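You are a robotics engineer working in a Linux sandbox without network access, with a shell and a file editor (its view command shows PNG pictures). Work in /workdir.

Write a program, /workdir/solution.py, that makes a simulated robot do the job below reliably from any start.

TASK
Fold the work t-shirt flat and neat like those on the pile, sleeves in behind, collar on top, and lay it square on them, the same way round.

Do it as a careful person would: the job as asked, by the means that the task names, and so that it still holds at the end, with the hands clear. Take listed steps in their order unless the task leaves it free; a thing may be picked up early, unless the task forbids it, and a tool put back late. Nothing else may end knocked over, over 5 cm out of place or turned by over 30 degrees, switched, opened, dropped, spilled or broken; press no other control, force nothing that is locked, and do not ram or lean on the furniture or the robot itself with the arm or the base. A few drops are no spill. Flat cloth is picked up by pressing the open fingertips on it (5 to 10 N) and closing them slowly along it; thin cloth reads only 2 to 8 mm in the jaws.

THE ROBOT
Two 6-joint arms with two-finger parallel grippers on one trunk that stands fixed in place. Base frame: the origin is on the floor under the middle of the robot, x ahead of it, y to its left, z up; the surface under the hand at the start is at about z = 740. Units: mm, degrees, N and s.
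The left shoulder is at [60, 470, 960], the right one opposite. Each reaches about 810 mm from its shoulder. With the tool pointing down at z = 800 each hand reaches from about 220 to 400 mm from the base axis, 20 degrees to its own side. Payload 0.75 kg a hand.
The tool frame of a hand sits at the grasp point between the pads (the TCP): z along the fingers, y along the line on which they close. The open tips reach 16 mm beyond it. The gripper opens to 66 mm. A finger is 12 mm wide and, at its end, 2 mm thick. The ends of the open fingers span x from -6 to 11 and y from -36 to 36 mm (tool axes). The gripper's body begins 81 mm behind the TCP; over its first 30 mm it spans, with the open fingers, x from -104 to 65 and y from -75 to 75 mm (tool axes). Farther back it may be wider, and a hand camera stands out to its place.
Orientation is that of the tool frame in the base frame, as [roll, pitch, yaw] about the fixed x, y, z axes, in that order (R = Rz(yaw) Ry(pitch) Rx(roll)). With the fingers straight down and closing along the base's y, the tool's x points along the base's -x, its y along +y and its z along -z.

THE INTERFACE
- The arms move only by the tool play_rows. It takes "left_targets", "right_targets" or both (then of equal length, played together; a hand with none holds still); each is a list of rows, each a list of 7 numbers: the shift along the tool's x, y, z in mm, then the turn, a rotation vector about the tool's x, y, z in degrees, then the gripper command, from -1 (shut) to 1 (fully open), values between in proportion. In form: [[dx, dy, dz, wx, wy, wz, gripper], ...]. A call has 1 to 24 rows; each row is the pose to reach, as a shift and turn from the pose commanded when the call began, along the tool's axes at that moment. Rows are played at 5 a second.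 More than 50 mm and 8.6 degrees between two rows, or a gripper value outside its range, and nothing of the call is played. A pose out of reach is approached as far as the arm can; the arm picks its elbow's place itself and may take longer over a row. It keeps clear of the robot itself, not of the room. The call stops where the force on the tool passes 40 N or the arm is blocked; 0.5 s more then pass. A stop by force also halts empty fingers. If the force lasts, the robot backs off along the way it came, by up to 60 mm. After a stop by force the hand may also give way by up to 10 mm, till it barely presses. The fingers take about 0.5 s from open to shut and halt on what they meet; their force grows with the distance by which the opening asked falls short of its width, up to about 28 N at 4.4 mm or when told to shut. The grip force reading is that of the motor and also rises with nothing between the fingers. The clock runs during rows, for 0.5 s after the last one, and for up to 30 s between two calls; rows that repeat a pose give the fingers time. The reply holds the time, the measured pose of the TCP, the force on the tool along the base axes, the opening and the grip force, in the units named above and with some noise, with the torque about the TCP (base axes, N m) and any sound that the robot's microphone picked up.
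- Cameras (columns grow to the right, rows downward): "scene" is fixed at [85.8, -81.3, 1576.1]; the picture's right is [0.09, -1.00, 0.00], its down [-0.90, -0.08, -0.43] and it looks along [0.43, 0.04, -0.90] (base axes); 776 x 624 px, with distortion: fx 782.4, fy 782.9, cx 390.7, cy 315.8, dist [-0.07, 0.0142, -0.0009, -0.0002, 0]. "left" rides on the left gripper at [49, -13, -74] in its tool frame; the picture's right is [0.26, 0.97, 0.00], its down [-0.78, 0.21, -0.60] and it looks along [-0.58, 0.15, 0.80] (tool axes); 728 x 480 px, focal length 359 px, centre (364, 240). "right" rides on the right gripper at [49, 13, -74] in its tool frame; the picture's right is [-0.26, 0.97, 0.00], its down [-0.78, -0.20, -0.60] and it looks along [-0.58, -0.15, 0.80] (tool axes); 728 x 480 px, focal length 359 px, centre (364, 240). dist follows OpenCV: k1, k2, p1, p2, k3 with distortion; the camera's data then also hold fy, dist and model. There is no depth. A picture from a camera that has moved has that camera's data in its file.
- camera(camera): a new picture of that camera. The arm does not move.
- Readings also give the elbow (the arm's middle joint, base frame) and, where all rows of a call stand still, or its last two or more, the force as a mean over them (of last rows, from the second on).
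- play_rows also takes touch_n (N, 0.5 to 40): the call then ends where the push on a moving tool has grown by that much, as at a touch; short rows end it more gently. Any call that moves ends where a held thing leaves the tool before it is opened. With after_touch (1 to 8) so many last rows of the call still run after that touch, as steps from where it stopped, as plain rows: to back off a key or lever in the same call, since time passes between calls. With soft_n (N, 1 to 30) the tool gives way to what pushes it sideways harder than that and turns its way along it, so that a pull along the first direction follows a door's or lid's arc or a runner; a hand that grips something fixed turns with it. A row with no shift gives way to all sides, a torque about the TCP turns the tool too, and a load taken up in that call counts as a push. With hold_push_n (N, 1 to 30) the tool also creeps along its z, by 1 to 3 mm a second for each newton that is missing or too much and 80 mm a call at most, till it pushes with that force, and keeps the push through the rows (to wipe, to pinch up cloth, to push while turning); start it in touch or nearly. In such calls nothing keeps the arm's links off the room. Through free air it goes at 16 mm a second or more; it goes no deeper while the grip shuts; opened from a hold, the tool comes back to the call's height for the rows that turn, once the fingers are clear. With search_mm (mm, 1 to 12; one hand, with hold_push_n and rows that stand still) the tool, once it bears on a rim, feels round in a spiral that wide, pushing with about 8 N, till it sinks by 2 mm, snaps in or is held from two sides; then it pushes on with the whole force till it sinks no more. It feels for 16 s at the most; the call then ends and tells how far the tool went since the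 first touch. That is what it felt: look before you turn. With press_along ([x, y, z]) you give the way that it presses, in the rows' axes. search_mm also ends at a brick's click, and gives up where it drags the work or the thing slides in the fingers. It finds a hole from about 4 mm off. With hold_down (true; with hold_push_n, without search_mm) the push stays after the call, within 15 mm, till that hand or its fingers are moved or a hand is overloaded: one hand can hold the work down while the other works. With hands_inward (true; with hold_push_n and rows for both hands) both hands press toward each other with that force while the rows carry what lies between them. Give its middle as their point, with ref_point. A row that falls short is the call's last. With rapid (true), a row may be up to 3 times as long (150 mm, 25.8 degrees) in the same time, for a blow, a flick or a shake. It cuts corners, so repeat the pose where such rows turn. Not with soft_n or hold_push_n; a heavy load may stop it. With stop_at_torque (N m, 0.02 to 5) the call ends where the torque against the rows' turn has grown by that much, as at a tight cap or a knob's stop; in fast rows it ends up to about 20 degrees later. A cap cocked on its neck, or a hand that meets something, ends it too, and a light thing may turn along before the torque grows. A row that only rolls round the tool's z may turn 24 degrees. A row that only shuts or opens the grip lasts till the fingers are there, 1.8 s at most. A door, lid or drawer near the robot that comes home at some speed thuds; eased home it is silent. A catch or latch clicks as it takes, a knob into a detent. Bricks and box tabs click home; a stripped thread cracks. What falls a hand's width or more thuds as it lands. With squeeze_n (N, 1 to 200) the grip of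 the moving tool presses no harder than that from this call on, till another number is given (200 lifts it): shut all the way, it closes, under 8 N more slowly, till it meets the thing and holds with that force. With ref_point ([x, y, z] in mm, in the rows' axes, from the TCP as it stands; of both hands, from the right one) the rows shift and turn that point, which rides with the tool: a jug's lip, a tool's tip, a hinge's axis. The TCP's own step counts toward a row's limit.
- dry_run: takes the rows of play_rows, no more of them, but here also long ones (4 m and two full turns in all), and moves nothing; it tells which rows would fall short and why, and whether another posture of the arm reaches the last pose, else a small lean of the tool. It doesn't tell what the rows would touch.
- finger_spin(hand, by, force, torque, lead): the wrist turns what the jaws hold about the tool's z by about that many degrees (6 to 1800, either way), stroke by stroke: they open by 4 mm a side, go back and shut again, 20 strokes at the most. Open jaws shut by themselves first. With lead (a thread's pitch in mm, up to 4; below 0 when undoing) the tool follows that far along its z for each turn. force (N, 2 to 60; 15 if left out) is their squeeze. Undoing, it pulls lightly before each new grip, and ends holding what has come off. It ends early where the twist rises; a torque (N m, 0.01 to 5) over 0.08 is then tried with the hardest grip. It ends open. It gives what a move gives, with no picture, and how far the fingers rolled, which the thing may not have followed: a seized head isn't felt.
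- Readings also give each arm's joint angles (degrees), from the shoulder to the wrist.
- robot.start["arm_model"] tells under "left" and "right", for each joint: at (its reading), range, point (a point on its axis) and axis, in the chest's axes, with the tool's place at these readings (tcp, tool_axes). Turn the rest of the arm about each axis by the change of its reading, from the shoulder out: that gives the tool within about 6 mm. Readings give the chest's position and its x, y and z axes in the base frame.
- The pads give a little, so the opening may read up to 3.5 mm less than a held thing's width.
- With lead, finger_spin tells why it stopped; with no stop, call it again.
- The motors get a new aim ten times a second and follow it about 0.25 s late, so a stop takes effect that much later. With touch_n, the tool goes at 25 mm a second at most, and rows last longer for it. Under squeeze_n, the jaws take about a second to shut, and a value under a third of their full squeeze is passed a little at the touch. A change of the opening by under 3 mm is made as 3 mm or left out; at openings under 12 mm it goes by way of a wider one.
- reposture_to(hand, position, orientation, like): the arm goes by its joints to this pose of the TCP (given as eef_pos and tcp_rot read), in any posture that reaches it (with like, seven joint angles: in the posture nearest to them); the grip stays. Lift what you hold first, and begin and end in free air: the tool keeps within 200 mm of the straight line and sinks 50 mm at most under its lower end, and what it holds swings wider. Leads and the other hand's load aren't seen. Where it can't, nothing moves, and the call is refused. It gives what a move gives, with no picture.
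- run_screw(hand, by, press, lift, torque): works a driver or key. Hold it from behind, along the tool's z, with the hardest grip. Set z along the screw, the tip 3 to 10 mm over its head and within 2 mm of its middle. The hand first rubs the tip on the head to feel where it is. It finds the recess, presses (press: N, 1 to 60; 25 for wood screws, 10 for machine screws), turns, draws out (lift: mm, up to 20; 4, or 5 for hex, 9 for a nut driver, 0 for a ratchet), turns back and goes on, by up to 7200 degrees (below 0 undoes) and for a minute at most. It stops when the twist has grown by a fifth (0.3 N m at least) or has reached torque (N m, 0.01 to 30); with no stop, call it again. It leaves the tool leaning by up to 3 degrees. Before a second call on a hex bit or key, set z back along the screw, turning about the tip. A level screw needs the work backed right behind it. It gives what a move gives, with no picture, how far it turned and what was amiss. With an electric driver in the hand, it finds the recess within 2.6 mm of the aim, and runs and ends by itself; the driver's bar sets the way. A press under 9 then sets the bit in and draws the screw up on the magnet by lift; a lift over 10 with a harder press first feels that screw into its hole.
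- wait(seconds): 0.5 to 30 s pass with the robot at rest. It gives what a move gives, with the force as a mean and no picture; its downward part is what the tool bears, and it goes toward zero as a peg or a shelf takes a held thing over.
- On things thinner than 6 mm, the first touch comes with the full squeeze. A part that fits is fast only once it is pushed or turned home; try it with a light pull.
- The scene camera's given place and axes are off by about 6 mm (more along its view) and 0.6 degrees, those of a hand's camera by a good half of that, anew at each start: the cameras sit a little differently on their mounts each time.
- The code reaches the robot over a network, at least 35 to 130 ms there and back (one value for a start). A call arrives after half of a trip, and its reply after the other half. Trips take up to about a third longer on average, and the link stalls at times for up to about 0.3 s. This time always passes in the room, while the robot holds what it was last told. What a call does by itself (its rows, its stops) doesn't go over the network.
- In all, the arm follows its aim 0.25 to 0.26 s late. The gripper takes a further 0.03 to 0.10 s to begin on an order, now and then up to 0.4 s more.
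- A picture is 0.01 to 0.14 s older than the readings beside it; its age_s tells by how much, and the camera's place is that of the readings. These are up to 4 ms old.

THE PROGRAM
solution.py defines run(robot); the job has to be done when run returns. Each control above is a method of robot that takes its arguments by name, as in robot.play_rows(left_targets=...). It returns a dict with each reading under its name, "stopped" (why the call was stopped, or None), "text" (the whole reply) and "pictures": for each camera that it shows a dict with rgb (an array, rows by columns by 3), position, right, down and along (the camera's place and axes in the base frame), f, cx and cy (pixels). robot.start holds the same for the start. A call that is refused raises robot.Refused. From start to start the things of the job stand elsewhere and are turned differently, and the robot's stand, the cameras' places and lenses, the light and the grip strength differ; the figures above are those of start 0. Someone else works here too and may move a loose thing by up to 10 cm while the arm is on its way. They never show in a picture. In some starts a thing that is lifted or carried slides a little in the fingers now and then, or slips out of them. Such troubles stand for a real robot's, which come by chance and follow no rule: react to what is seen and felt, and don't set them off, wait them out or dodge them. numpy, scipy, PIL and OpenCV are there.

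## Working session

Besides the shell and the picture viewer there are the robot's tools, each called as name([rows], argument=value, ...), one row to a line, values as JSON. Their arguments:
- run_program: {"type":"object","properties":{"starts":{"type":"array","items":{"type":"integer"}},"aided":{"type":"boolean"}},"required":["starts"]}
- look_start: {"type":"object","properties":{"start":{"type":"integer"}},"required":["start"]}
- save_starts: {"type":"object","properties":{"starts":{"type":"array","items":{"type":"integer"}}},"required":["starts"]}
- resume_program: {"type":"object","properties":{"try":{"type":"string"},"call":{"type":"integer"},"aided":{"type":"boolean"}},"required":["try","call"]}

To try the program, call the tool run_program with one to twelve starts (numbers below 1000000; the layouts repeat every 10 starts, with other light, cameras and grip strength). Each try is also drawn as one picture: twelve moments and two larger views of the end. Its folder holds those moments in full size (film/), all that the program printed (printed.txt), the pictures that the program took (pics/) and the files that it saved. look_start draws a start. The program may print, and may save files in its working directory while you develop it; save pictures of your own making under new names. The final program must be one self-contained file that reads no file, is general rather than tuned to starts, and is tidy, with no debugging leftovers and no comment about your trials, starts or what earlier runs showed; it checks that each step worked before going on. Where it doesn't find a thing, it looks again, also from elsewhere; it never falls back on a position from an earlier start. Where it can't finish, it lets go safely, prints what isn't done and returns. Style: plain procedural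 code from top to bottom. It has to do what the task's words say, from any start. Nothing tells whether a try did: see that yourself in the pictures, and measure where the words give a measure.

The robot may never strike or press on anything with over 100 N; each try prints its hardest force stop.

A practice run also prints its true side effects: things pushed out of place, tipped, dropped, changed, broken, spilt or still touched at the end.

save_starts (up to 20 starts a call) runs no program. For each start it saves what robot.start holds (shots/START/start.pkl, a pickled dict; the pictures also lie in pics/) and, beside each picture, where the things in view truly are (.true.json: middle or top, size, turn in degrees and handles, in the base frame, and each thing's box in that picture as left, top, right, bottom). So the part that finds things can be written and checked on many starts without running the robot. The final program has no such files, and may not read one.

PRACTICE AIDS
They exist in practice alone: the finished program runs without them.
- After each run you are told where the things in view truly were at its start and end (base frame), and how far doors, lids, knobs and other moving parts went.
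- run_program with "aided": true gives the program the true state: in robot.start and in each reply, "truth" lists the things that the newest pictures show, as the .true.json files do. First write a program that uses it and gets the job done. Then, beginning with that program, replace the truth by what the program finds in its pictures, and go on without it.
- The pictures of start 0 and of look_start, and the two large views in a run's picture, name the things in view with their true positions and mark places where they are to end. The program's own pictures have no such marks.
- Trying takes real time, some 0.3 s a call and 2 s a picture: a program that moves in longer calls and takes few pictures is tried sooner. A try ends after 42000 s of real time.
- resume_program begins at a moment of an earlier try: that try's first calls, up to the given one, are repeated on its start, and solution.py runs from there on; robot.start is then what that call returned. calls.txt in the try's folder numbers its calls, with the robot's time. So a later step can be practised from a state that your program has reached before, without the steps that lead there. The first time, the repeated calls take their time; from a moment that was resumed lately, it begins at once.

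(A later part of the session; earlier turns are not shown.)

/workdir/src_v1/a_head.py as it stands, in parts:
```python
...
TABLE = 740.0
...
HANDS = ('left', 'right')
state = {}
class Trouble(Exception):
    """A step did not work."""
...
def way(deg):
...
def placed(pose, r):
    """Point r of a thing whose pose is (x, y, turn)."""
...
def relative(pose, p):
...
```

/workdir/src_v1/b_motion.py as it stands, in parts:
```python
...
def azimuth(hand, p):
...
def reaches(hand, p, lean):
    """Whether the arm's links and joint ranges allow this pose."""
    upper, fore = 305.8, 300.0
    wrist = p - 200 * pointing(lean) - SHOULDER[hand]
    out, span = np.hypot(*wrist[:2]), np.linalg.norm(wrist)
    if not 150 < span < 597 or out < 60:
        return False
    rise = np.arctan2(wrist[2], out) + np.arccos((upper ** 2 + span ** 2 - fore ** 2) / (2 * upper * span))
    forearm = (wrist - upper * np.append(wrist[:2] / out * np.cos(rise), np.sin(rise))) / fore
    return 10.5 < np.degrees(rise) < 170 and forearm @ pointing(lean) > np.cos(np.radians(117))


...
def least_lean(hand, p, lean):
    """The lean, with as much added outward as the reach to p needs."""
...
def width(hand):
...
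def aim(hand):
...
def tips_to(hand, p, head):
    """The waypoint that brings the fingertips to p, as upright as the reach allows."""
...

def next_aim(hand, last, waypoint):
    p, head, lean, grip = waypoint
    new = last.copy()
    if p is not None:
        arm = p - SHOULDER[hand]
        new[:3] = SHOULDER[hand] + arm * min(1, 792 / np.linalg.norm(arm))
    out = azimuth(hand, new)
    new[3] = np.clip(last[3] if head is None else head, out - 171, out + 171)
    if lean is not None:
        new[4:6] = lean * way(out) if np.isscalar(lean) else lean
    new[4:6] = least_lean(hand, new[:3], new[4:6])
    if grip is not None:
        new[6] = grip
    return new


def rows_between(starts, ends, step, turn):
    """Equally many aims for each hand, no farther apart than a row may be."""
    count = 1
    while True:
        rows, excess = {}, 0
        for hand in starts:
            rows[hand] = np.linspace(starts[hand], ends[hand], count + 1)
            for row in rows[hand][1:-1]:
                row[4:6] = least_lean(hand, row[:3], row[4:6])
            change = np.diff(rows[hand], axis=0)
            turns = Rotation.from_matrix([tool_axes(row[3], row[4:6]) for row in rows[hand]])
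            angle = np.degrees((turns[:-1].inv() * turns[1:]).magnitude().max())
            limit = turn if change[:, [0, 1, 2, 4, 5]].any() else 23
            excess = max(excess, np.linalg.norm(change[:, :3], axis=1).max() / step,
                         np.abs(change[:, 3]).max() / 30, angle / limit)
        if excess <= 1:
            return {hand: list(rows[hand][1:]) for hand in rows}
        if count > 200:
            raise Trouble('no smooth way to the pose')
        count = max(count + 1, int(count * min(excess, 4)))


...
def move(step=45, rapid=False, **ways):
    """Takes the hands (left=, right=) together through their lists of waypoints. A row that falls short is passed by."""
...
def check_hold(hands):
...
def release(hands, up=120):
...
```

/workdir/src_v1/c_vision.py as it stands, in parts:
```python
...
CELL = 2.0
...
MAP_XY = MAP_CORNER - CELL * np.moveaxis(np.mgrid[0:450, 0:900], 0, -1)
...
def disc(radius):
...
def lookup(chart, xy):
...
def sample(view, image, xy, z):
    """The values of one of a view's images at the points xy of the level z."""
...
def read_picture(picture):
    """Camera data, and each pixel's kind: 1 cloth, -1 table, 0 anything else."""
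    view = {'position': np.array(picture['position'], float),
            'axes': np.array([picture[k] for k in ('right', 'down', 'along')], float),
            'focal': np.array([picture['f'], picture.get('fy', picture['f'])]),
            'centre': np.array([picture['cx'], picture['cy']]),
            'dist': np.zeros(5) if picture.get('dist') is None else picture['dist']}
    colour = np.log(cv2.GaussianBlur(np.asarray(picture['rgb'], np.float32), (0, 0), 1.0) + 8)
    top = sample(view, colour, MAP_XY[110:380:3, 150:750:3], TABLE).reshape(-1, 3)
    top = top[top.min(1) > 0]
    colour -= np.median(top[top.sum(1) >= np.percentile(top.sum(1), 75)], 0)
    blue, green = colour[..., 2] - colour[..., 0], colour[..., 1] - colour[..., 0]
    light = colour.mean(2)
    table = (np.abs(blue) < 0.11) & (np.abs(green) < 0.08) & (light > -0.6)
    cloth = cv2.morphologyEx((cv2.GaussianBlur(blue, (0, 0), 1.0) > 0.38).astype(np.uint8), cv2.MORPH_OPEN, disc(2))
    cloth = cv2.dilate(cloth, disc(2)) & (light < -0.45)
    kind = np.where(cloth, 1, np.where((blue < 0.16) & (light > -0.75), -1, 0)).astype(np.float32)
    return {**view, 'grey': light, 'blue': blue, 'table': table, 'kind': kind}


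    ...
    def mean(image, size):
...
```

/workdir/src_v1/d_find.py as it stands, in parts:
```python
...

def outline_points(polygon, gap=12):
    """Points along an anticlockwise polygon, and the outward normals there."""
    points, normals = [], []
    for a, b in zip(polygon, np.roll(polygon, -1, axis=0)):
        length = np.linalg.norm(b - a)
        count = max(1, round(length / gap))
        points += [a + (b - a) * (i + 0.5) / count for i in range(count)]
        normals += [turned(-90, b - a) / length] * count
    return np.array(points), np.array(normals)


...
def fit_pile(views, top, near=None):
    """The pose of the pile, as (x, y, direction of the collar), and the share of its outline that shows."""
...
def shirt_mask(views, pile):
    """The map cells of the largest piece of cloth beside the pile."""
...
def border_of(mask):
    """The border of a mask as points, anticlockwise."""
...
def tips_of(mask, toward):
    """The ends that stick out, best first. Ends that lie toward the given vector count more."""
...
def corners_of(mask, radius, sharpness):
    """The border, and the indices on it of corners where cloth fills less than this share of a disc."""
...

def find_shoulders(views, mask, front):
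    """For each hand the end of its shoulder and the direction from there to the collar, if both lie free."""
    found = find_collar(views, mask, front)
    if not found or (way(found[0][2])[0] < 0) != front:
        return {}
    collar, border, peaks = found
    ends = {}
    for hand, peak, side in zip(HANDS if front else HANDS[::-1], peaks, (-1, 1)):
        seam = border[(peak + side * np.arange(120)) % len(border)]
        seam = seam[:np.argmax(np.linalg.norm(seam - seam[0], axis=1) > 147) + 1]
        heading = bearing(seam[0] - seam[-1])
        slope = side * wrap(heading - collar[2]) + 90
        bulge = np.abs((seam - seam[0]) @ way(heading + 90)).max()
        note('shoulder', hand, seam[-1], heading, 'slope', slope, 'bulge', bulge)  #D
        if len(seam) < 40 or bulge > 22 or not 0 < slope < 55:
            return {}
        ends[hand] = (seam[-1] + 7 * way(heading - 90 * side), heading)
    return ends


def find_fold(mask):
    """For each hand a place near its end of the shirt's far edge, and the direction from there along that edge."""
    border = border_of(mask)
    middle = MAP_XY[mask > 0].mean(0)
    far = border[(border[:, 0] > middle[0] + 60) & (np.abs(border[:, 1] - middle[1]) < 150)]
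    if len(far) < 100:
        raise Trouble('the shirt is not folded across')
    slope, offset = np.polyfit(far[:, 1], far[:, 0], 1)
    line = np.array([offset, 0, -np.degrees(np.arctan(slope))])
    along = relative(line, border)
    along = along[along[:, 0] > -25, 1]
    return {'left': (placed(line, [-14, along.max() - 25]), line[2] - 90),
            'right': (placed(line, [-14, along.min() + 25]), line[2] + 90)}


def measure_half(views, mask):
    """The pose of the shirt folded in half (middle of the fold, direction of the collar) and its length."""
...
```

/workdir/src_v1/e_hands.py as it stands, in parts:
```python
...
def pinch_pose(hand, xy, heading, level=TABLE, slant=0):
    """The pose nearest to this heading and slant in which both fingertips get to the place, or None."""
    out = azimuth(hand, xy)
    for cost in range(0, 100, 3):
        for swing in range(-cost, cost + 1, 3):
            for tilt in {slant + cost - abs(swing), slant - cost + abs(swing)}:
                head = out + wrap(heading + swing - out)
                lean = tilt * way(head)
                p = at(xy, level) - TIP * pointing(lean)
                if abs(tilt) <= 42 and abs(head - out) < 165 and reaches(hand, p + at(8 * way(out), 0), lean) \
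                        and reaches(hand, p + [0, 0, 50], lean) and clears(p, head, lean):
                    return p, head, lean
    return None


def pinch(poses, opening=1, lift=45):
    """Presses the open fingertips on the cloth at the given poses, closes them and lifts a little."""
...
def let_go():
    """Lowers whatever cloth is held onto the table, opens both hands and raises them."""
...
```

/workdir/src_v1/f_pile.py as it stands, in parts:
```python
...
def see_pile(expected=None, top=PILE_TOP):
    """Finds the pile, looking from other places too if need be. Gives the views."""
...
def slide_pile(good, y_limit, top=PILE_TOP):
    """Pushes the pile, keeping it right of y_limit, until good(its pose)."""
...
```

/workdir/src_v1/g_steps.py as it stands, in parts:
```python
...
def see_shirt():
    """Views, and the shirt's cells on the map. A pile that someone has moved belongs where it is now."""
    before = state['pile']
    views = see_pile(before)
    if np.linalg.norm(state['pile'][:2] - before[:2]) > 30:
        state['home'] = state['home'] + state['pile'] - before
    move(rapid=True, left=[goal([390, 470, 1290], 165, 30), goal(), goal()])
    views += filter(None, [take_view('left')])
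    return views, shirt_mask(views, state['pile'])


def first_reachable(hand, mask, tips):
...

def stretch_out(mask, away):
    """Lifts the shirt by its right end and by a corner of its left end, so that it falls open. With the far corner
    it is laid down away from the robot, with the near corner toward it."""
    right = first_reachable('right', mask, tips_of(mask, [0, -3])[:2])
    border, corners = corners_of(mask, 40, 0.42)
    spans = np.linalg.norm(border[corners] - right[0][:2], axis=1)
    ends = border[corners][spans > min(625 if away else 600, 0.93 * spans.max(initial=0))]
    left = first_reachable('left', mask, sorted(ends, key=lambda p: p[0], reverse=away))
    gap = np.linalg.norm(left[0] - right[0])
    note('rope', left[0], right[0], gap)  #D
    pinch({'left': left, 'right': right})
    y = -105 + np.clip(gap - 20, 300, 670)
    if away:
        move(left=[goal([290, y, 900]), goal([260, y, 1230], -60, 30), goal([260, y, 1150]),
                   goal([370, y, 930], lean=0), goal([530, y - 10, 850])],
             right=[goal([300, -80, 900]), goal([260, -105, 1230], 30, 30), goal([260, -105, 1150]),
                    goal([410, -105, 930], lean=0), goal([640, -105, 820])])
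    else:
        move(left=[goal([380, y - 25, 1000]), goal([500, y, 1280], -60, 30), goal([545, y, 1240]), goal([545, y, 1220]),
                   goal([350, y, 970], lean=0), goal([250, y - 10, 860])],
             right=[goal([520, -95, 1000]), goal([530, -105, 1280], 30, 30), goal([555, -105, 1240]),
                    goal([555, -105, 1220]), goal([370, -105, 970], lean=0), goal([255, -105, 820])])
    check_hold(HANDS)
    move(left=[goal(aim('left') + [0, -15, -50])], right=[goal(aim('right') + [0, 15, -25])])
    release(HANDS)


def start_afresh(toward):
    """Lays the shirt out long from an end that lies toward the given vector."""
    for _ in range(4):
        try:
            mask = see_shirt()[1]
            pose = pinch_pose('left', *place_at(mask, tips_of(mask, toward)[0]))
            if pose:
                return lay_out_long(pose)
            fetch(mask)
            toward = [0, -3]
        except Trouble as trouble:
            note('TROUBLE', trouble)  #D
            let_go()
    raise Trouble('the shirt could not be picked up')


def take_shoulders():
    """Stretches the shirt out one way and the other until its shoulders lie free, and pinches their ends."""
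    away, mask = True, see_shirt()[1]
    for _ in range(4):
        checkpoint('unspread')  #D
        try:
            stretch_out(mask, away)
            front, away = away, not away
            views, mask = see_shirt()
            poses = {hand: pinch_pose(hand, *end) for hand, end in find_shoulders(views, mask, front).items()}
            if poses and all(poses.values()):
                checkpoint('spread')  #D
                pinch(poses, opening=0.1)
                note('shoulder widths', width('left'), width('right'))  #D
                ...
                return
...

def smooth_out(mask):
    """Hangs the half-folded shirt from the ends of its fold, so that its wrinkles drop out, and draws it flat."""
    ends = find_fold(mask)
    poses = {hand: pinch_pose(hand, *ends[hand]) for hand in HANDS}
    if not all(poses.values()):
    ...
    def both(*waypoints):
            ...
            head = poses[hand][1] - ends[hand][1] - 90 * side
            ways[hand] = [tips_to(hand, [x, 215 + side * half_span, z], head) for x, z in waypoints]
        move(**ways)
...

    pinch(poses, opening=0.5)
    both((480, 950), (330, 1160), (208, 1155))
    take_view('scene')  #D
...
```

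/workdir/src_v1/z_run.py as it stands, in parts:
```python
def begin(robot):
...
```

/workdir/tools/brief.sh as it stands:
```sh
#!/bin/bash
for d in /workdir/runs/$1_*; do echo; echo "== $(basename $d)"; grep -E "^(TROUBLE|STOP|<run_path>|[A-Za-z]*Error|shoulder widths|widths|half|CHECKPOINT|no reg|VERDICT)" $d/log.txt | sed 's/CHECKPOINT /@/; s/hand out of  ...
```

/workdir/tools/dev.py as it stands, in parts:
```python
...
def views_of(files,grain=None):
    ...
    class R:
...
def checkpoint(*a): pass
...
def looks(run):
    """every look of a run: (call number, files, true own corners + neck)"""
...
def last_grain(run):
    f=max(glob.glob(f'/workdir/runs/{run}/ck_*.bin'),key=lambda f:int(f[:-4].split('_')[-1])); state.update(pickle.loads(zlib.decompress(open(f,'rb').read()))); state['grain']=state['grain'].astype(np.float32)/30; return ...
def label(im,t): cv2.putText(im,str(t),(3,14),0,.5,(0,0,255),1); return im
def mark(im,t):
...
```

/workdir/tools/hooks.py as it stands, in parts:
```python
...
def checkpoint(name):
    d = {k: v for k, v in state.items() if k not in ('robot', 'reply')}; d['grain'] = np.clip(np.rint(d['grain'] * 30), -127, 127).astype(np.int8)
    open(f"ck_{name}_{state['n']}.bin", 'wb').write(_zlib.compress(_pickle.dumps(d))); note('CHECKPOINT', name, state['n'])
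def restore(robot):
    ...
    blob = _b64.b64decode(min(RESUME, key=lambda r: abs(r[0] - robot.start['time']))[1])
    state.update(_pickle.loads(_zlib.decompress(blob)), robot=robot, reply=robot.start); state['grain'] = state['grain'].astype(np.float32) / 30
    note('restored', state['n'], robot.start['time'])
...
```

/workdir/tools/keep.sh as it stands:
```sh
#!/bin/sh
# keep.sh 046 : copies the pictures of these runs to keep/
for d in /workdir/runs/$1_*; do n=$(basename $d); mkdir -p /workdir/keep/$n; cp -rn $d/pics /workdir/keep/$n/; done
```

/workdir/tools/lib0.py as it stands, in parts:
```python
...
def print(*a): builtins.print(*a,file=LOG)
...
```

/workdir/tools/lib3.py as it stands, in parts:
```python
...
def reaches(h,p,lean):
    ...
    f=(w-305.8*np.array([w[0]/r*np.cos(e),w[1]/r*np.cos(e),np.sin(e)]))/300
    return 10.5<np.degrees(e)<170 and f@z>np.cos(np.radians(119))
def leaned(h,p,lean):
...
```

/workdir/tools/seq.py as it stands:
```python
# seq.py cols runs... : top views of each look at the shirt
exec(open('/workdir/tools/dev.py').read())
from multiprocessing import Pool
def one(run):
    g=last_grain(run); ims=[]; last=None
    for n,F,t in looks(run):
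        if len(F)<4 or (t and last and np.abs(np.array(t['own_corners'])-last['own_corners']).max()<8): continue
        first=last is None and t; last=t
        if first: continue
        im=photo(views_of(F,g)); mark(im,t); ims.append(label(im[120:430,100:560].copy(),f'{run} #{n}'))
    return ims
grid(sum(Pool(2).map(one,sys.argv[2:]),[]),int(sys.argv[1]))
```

```bash
cd /workdir && python3 - <<'EOF'
s=open('src/b_motion.py').read()
s=s.replace("""    out = azimuth(hand, new)
    new[3] = np.clip(last[3] if head is None else head, out - 171, out + 171)
    if lean is not None:
        new[4:6] = lean * way(out) if np.isscalar(lean) else lean
    new[4:6] = least_lean(hand, new[:3], new[4:6])
    if grip is not None:
        new[6] = grip
    return new
""","""    if head is not None:
        new[3] = head
    if lean is not None:
        new[4:6] = lean * way(azimuth(hand, new)) if np.isscalar(lean) else lean
    if grip is not None:
        new[6] = grip
    return within_range(hand, new)
""")
s=s.replace("def next_aim(","""def within_range(hand, pose):
    out = azimuth(hand, pose)
    return np.array([*pose[:3], np.clip(pose[3], out - 171, out + 171), *least_lean(hand, pose[:3], pose[4:6]), pose[6]])


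def next_aim(""")
s=s.replace("""            rows[hand] = np.linspace(starts[hand], ends[hand], count + 1)
            for row in rows[hand][1:-1]:
                row[4:6] = least_lean(hand, row[:3], row[4:6])
""","""            rows[hand] = np.linspace(starts[hand], ends[hand], count + 1)
            for row in rows[hand][1:-1]:
                row[:] = within_range(hand, row)
""")
s=s.replace("np.radians(117)","np.radians(119)")
open('src/b_motion.py','w').write(s)

s=open('src/c_vision.py').read()
s=s.replace("return {**view, 'grey': light, 'blue': blue, 'table': table, 'kind': kind}","""other = ((green < -0.4) & (blue < 0.2)).astype(np.float32)
    return {**view, 'grey': light, 'table': table, 'kind': kind, 'other': other}""")
s+='''

def room_chart(views):
    """How far each cell of the map is from the rim of any other thing on the table."""
    other = np.max([sample(view, view['other'], MAP_XY, TABLE + 60) for view in views], axis=0) > 0.5
    other = cv2.morphologyEx(other.astype(np.uint8), cv2.MORPH_OPEN, disc(4))
    return cv2.distanceTransform(1 - other, cv2.DIST_L2, 5) * CELL
'''
open('src/c_vision.py','w').write(s)

s=open('src/e_hands.py').read()
s=s.replace("""    out = azimuth(hand, xy)
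    for cost""","""    if lookup(state['room'], xy) < 48:
        return None
    out = azimuth(hand, xy)
    for cost""")
open('src/e_hands.py','w').write(s)

s=open('src/d_find.py').read()
a=s.index('def find_shoulders'); b=s.index('def find_fold')
s=s[:a]+'''def find_waist(mask):
    """For each hand the place on its side where the cross fold belongs, and the direction from there along the fold.
    None unless the lower half of the shirt lies flat, its hem away from the robot."""
    border = border_of(mask)
    left, right = (np.argmax(border @ way(angle)) for angle in (40, -40))
    hem = np.roll(border, -right, axis=0)[:(left - right) % len(border)]
    if len(hem) < 160:
        return None
    hem = hem[25:-25]
    slope, offset = np.polyfit(hem[:, 1], hem[:, 0], 1)
    line = np.array([offset, 0, -np.degrees(np.arctan(slope))])
    local = relative(line, border)
    ends, flaws = [], [np.abs(relative(line, hem)[:, 0]).max()]
    for corner, side in ((left, 1), (right, -1)):
        flank = local[(corner + side * np.arange(300)) % len(border)]
        flank = flank[np.argmax(flank[:, 0] < -50):np.argmax(flank[:, 0] < -LOWER_HALF - 10)]
        if len(flank) < 60:
            return None
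        fit = np.polyfit(*flank.T, 2)
        flaws.append(np.abs(np.polyval(fit, flank[:, 0]) - flank[:, 1]).max())
        ends.append([-LOWER_HALF, flank[-10:, 1].mean() - 18 * side])
    note('waist', line, ends, flaws)  #D
    if max(flaws) > 25 or abs(line[2]) > 20 or not 365 < ends[0][1] - ends[1][1] < 460:
        return None
    return {hand: (placed(line, end), line[2] - 90 * side) for hand, end, side in zip(HANDS, ends, (1, -1))}


'''+s[b:]
s=s.replace("def outline_points","LOWER_HALF = 282.0\n\n\ndef outline_points")
open('src/d_find.py','w').write(s)

s=open('src/g_steps.py').read()
s=s.replace("    return views, shirt_mask(","    state['room'] = room_chart(views)\n    return views, shirt_mask(")
a=s.index('def stretch_out'); b=s.index('def start_afresh')
s=s[:a]+'''def stretch_out(mask, far):
    """Lifts the shirt by its right end and by the far or near corner of its left end, so that it falls open, and
    lays it down toward the robot."""
    right = first_reachable('right', mask, tips_of(mask, [-1, -3])[:2])
    border, corners = corners_of(mask, 40, 0.42)
    spans = np.linalg.norm(border[corners] - right[0][:2], axis=1)
    ends = border[corners][spans > min(570, 0.9 * spans.max(initial=0))]
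    left = first_reachable('left', mask, sorted(ends, key=lambda p: p[0], reverse=far))
    gap = np.linalg.norm(left[0] - right[0])
    note('rope', left[0], right[0], gap)  #D
    pinch({'left': left, 'right': right})
    span = np.clip(600, gap - 25, gap + 20)

    def both(*waypoints):
        move(**{hand: [tips_to(hand, [x, 125 + side * (span / 2 - slack), z], -45 * side) for x, z, slack in waypoints]
                for hand, side in zip(HANDS, (1, -1))})
        check_hold(HANDS)

    both((400, 1000, 20), (440, 1320, 0), (520, 1340, 0))
    both((675, 1325, 0), (665, 1305, 0), (560, 1220, 0), (220, 860, 0), (225, 810, 25))
    release(HANDS)


'''+s[b:]
a=s.index('def take_shoulders'); b=s.index('def smooth_out')
s=s[:a]+'''def spread_out():
    """Stretches the shirt out until its lower half lies flat. Gives the ends of the cross fold."""
    mask = see_shirt()[1]
    for turn in range(4):
        checkpoint('unspread')  #D
        try:
            far_right = (MAP_XY[mask > 0] @ way(-45)).max()
            stretch_out(mask, bool(turn > 0 and far_right < 450))
        except Trouble as trouble:
            note('TROUBLE', trouble)  #D
            let_go()
        mask = see_shirt()[1]
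        ends = find_waist(mask)
        if ends:
            return ends
    raise Trouble('the shirt did not fall open')


# ---------------------------------------------------------------- folding

'''+s[b:]
s=s.replace('''def smooth_out(mask):
    """Hangs the half-folded shirt from the ends of its fold, so that its wrinkles drop out, and draws it flat."""
    ends = find_fold(mask)
''','''def fold_across(ends):
    """Hangs the shirt from the ends of its cross fold, so that its wrinkles drop out, and draws it flat."""
''')
s=s.replace("pinch(poses, opening=0.5)\n    both((480, 950),","pinch(poses, opening=0.7)\n    note('widths', width('left'), width('right'))  #D\n    both((200 + aim('left')[0] / 2, 950),")
s=s.replace("215 + side * half_span","200 + side * half_span")
open('src/g_steps.py','w').write(s)
EOF
sed -i "s/d = {k: v for k, v in state.items() if k not in ('robot', 'reply')}/d = {k: v for k, v in state.items() if k not in ('robot', 'reply', 'room')}/; s/robot=robot, reply=robot.start); state/robot=robot, reply=robot.start, room=np.full(MAP_XY.shape[:2], 999)); state/" tools/hooks.py
cat > exp.py <<'EOF'
def run(robot):
    try:
        begin(robot)
        see_pile(); state['home'] = state['pile']
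        slide_pile(out_of_the_way, 50)
        start_afresh([0, 0.2])
        ends = spread_out()
        checkpoint('spread')
        fold_across(ends)
        views, mask = see_shirt()
        checkpoint('smooth')
        half, length = measure_half(views, mask)
    except Exception:
        note(_tb.format_exc())
EOF
python3 tools/mk.py exp.py; cat > tools/t_mock.py <<'EOF'
exec(open('/workdir/tools/mock.py').read().split("G['run'](R())")[0])
r=R(); G['begin'](r); S=G['state']; G['see_pile'](); S['home']=S['pile']; G['see_shirt'](); S['pile']=np.array([442,-306,-56.]);  G['take_view']=lambda c:None;G['report']=lambda:None
G['look']()
XY=G['MAP_XY']; mask=((XY[...,0]>230)&(XY[...,0]<640)&(abs(XY[...,1]-125)<225)).astype(np.uint8)
G['stretch_out'](mask,False);G['look']()
G['fold_across'](G['find_waist'](mask))
G['look']()
G['fold_onto_pile'](np.array([600,215,180.]),362)
G['look']();G['pat_down']()
print(open('/tmp/log.txt').read())
EOF
python3 tools/t_mock.py 050_start49 | grep -v "^ #" | cut -c1-200
cat > /tmp/w.py <<'EOF'
exec(open('/workdir/tools/dev.py').read())
note=print
for run,ns in (('049_start45',(63,)),('050_start46',(207,244)),('050_start48',(61,197))):
    g=last_grain(run)
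    for n,F,t in looks(run):
        if n in ns: V=views_of(F,g); m=shirt_mask(V,fit_pile(V,779,state['pile'])[0]); print(run,n,find_waist(m),(MAP_XY[m > 0] @ way(-45)).max(), lookup(room_chart(V),[[592,415],[590,460],[400,200],[240,-100],[240,400],[600,-400]]))
EOF
python3 /tmp/w.py
```

```text
pile [ 449.5 -421.    -9.9] 0.56
pile [ 450.  -424.    -9.8] 0.57
rope [622.4 332.4 756. ] [249.9 -80.1 755.7] 555.85
pinch left miss [0. 0. 0.]
pinch right miss [ 0.  -0.   0.3]
waist [638.   0.   0.] [[-282.0, np.float64(330.00000000000074)], [-282.0, np.float64(-79.99999999999935)]] [np.float64(4.695610276706839e-13), np.float64(3.979039320256561e-13), np.float64(1.42108547
fold ends {'left': (array([356., 330.]), np.float64(-89.99999999999987)), 'right': (array([356., -80.]), np.float64(90.00000000000013))} {'left': (array([356., 330., 756.]), np.float64(-89.99999999999
pinch left miss [ 0. -0.  0.]
pinch right miss [0. 0. 0.]
widths 6 6
pinch left miss [ 0.  -0.   1.4]
pinch right miss [ 0.  -0.   1.1]
widths 6 6 {'left': 18, 'right': 276}
CHECKPOINT hang 58

waist [680.9   0.    1.2] [[-282.0, np.float64(405.2464395514683)], [-282.0, np.float64(-48.655487501766345)]] [np.float64(6.90932184117753), np.float64(10.899312777167665), np.float64(1.5255537912111166)]
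049_start45 63 {'left': (array([390.4, 399.2]), np.float64(-88.78633218817222)), 'right': (array([400. , -54.6]), np.float64(91.21366781182778))} 480.83261120685233 [ 44.4  34.  328.  662.8 395.5 835. ]
waist [605.4   0.    3.7] [[-282.0, np.float64(433.3793390680794)], [-282.0, np.float64(-28.49613621689675)]] [np.float64(8.102911585799944), np.float64(26.17820200309717), np.float64(10.127837224602636)]
050_start46 207 None 463.8620484583752 [ 32.   23.6 316.4 651.6 384.3 823.8]
waist [607.9   0.    1.6] [[-282.0, np.float64(391.55850149001105)], [-282.0, np.float64(-38.98962864549894)]] [np.float64(5.706026215001462), np.float64(12.777187735868154), np.float64(16.629476034868397)]
050_start46 244 {'left': (array([315.3, 383.7]), np.float64(-88.42533995797528)), 'right': (array([327.1, -46.7]), np.float64(91.57466004202472))} 435.5777772109133 [ 32.   24.  315.2 650.4 384.2 823.4]
waist [632.9   0.   -0.1] [[-282.0, np.float64(452.0052655177372)], [-282.0, np.float64(5.406336059581044)]] [np.float64(15.005645669875939), np.float64(2.895358355082635), np.float64(2.249528327040834)]
050_start48 61 {'left': (array([351.8, 452.6]), np.float64(-90.12068293822995)), 'right': (array([350.9,   6. ]), np.float64(89.87931706177005))} 422.8498551495554 [ 56.8  13.2 334.1 669.7 353.7 872. ]
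050_start48 197 None 384.6660889654819 [260.4 231.9 352.7 596.9 107.9 971.5]
```

```bash
cd /workdir && sed -i 's/far_right < 450/far_right < 430/' src/g_steps.py && python3 tools/mk.py exp.py && sed -i 's/^grid(sum(Pool(2).map(one,sys.argv\[2:\]),\[\]),int(sys.argv\[1\]))/c=int(sys.argv[1]); f=min(1,1900\/460\/c); grid([cv2.resize(i,None,fx=f,fy=f,interpolation=cv2.INTER_AREA) for i in sum(Pool(2).map(one,sys.argv[2:]),[])],c)/; s/f.{run} #{n}./run[9:]+f" #{n}"/' tools/seq.py && sed -i 's/(3,14),0,.5,(0,0,255),1/(3,20),0,.7,(255,0,0),2/' tools/dev.py
```

```text
(no output)
```

run_program(starts=[54,55,56,57,58,62], aided=true)

```text
start 54: the program ran to its end; ended at 186 s after 111 calls; force stops 0; side effects: ts pile was pushed out of place; picture: runs/051_start54/film.png
truly, at the start (base frame, mm): work t-shirt middle [444.0, 129.0, 782.0], its own corners (two of the hem, then the upper outer ends) [[434.0, 191.0, 742.0], [358.0, 159.0, 741.0], [460.0, 59.0, 741.0], [382.0, 270.0, 741.0]], the middle of its top edge [471.0, 125.0, 748.0], 13% lying open; folded work shirt middle [452.0, -245.0, 769.0], turned -80.0 degrees; folded work shirt middle [457.0, -244.0, 749.0], turned -82.0 degrees
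truly, at the end (base frame, mm): work t-shirt middle [508.0, -109.0, 791.0], its own corners (two of the hem, then the upper outer ends) [[444.0, -166.0, 741.0], [529.0, -137.0, 742.0], [493.0, -199.0, 757.0], [533.0, -165.0, 857.0]], the middle of its top edge [493.0, -84.0, 794.0], 12% lying open

start 55: the program ran to its end; ended at 101 s after 63 calls; force stops 0; side effects: none; picture: runs/051_start55/film.png
truly, at the start (base frame, mm): work t-shirt middle [418.0, -7.0, 782.0], its own corners (two of the hem, then the upper outer ends) [[408.0, 55.0, 742.0], [332.0, 23.0, 741.0], [435.0, -77.0, 741.0], [355.0, 133.0, 741.0]], the middle of its top edge [445.0, -11.0, 748.0], 13% lying open; folded work shirt middle [385.0, -465.0, 769.0], turned -87.0 degrees; folded work shirt middle [390.0, -471.0, 749.0], turned -90.0 degrees
truly, at the end (base frame, mm): work t-shirt middle [439.0, 198.0, 749.0], its own corners (two of the hem, then the upper outer ends) [[379.0, -40.0, 741.0], [373.0, 433.0, 742.0], [393.0, 474.0, 741.0], [374.0, -69.0, 741.0]], the middle of its top edge [223.0, 203.0, 742.0], 57% lying open

start 56: the program ran to its end; ended at 98 s after 63 calls; force stops 0; side effects: none; picture: runs/051_start56/film.png
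truly, at the start (base frame, mm): work t-shirt middle [414.0, -26.0, 782.0], its own corners (two of the hem, then the upper outer ends) [[418.0, 37.0, 742.0], [336.0, 22.0, 741.0], [415.0, -99.0, 741.0], [384.0, 124.0, 741.0]], the middle of its top edge [440.0, -36.0, 746.0], 13% lying open; folded work shirt middle [403.0, -433.0, 769.0], turned -98.0 degrees
truly, at the end (base frame, mm): work t-shirt middle [440.0, 194.0, 749.0], its own corners (two of the hem, then the upper outer ends) [[410.0, -40.0, 742.0], [393.0, 407.0, 751.0], [388.0, 451.0, 743.0], [396.0, -53.0, 741.0]], the middle of its top edge [219.0, 193.0, 742.0], 55% lying open

start 57: the program ran to its end; ended at 135 s after 98 calls; force stops 1, the hardest at 40 N; side effects: ts tee is still touched; picture: runs/051_start57/film.png
truly, at the start (base frame, mm): work t-shirt middle [376.0, 81.0, 782.0], its own corners (two of the hem, then the upper outer ends) [[364.0, 143.0, 742.0], [289.0, 108.0, 741.0], [395.0, 12.0, 741.0], [310.0, 220.0, 741.0]], the middle of its top edge [404.0, 78.0, 748.0], 13% lying open; folded work shirt middle [405.0, -367.0, 769.0], turned -103.0 degrees; folded work shirt middle [407.0, -373.0, 749.0], turned -105.0 degrees
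truly, at the end (base frame, mm): work t-shirt middle [265.0, 190.0, 755.0], its own corners (two of the hem, then the upper outer ends) [[562.0, 147.0, 745.0], [311.0, 436.0, 741.0], [191.0, 460.0, 744.0], [245.0, -195.0, 760.0]], the middle of its top edge [141.0, 156.0, 746.0], 46% lying open

start 58: the program ran to its end; ended at 132 s after 81 calls; force stops 1, the hardest at 40 N; side effects: none; picture: runs/051_start58/film.png
truly, at the start (base frame, mm): work t-shirt middle [394.0, -4.0, 782.0], its own corners (two of the hem, then the upper outer ends) [[388.0, 59.0, 742.0], [310.0, 31.0, 741.0], [407.0, -75.0, 741.0], [340.0, 140.0, 741.0]], the middle of its top edge [421.0, -9.0, 748.0], 13% lying open; folded work shirt middle [411.0, -416.0, 769.0], turned -78.0 degrees; folded work shirt middle [416.0, -417.0, 749.0], turned -81.0 degrees
truly, at the end (base frame, mm): work t-shirt middle [470.0, 225.0, 751.0], its own corners (two of the hem, then the upper outer ends) [[237.0, 139.0, 742.0], [437.0, 406.0, 741.0], [478.0, 492.0, 761.0], [480.0, -95.0, 747.0]], the middle of its top edge [401.0, 165.0, 756.0], 50% lying open

start 62: the program ran to its end; ended at 186 s after 118 calls; force stops 1, the hardest at 41 N; side effects: ts tee is still touched; picture: runs/051_start62/film.png
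truly, at the start (base frame, mm): work t-shirt middle [353.0, 138.0, 782.0], its own corners (two of the hem, then the upper outer ends) [[338.0, 199.0, 742.0], [265.0, 161.0, 741.0], [375.0, 69.0, 741.0], [280.0, 273.0, 741.0]], the middle of its top edge [380.0, 136.0, 748.0], 13% lying open; folded work shirt middle [399.0, -308.0, 769.0], turned -74.0 degrees; folded work shirt middle [404.0, -314.0, 749.0], turned -76.0 degrees
truly, at the end (base frame, mm): work t-shirt middle [283.0, 101.0, 753.0], its own corners (two of the hem, then the upper outer ends) [[456.0, 183.0, 746.0], [231.0, 450.0, 742.0], [518.0, 199.0, 749.0], [252.0, -203.0, 777.0]], the middle of its top edge [347.0, -131.0, 742.0], 44% lying open
```

```bash
cd /workdir; tools/keep.sh 051; sed -i 's/|no reg|/|no reg|rope|/; s/cut -c1-130/cut -c1-100/' tools/brief.sh; tools/brief.sh 051; python3 tools/seq.py 5 $(ls runs | grep ^051)
```

```text
== 051_start54
@unspread 37|rope [327. 534. 756.] [336.9 -48.2 756. ] 582.26|@unspread 56|rope [349.3 443.7 756. ] [241.9 -65.3 755.7] 520.2|no registration left|@unspread 74|rope [241.5 371.9 755.8] [ 241.9 -183.6  755.7] 555.53|no registration left|@unspread 92|rope [299.1 321.4 755.8] [ 241.9 -172.2  755.7] 496.94|no registration left|TROUBLE the right hand cannot reach [ 675. -133. 1341.]|STOP stopped in row 11 (left hand): the held thing left the tool; the commanded pose is now the meas|<run_path>.Trouble: the shirt did not fall open|
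== 051_start55
@unspread 27|rope [366.2 594.1 756. ] [332.6 -56.5 756. ] 651.45|@spread 45|widths 3.6 3.3|@smooth 63|half [ 204.   201.  -183.1] direction 181.35 length 402.64 skew -4.49 wavy 3.09|<run_path>.Trouble: the cross fold is not where it belongs|
== 051_start56
@unspread 26|rope [311.7 536.7 756. ] [336.3 -42.4 756. ] 579.59|@spread 44|widths 3.2 3.6|@smooth 63|half [ 213.   189.  -179.2] direction 181.37 length 397.61 skew -0.6 wavy 5.17|
== 051_start57
@unspread 27|rope [353.7 560.1 756. ] [352.9 -58.5 756. ] 618.61|@unspread 45|rope [371.7 427.2 756. ] [ 241.9 -187.4  755.7] 628.14|STOP stopped in row 3 (right hand): the force on the tool passed its limit at 40 N (the readings are|TROUBLE stopped in row 3 (right hand): the force on the tool passed its limit at 40 N (the readings |@unspread 59|rope [370.8 424.1 756. ] [ 241.9 -187.3  755.7] 624.84|STOP None ["right  (row 2: the arm would meet the robot's body; short by 6.0 mm and 0.0 degrees)"]|STOP None ["right  (row 1: the arm would meet the robot's body; short by 13.0 mm and 1.0 degrees)"]|STOP None ["right  (row 1: the arm would meet the robot's body; short by 12.0 mm and 1.0 degrees)"]|STOP None ["right  (row 1: the arm would meet the robot's body; short by 12.0 mm and 0.0 degrees)"]|STOP None ["right  (row 1: the arm would meet the robot's body; short by 12.0 mm and 0.0 degrees)"]|STOP None ["right  (row 1: the arm would meet the robot's body; short by 12.0 mm and 1.0 degrees)"]|TROUBLE a pose was out of reach|@unspread 78|rope [386.  420.9 756. ] [ 241.8 -187.4  755.7] 625.17|STOP None ["right  (row 3: the arm would meet the robot's body; short by 7.0 mm and 0.0 degrees)"]|STOP None ["right  (row 1: the arm would meet the robot's body; short by 7.0 mm and 0.0 degrees)"]|STOP None ["right  (row 1: the arm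 would meet the robot's body; short by 11.0 mm and 0.0 degrees)"]|STOP None ["right  (row 1: the arm would meet the robot's body; short by 10.0 mm and 0.0 degrees)"]|STOP None ["right  (row 1: the arm would meet the robot's body; short by 10.0 mm and 0.0 degrees)"]|STOP None ["right  (row 1: the arm would meet the robot's body; short by 10.0 mm and 0.0 degrees)"]|STOP None ["right  (row 1: the arm would meet the robot's body; short by 15.0 mm and 0.0 degrees)"]|TROUBLE a pose was out of reach|<run_path>.Trouble: the shirt did not fall open|
== 051_start58
@unspread 27|rope [332.  578.4 756. ] [349.6 -60.  756. ] 638.61|@unspread 45|rope [267.6 434.7 756. ] [ 241.8 -171.7  755.7] 607.01|STOP stopped in row 5 (left hand): the force on the tool passed its limit at 40 N (the readings are |@spread 63|widths 3.5 3.9|@smooth 81|<run_path>.Trouble: the collar does not lie on top|
== 051_start62
@unspread 37|rope [325.5 544.7 756. ] [341.2 -72.2 756. ] 617.06|@unspread 55|rope [367.1 455.1 756. ] [ 241.9 -175.8  755.7] 643.25|STOP None ["right  (row 3: the arm would meet the robot's body; short by 4.0 mm and 0.0 degrees)"]|STOP None ['right  (row 18: the arm is stretched; short by 19.0 mm and 3.0 degrees)']|@unspread 80|rope [248.9 456.4 755.5] [ 253.3 -172.4  755.7] 628.9|STOP None ["left  (row 3: the arm would meet the robot's body; short by 12.0 mm and 0.0 degrees)"]|STOP None ["left  (row 1: the arm would meet the robot's body; short by 3.0 mm and 0.0 degrees)"]|@unspread 104|rope [244.5 403.4 755.8] [ 249.6 -173.5  755.7] 576.89|no registration left|STOP stopped in row 4 (left hand): the force on the tool passed its limit at 41 N (the readings are |TROUBLE stopped in row 4 (left hand): the force on the tool passed its limit at 41 N (the readings a|<run_path>.Trouble: the shirt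 did not fall open|
```

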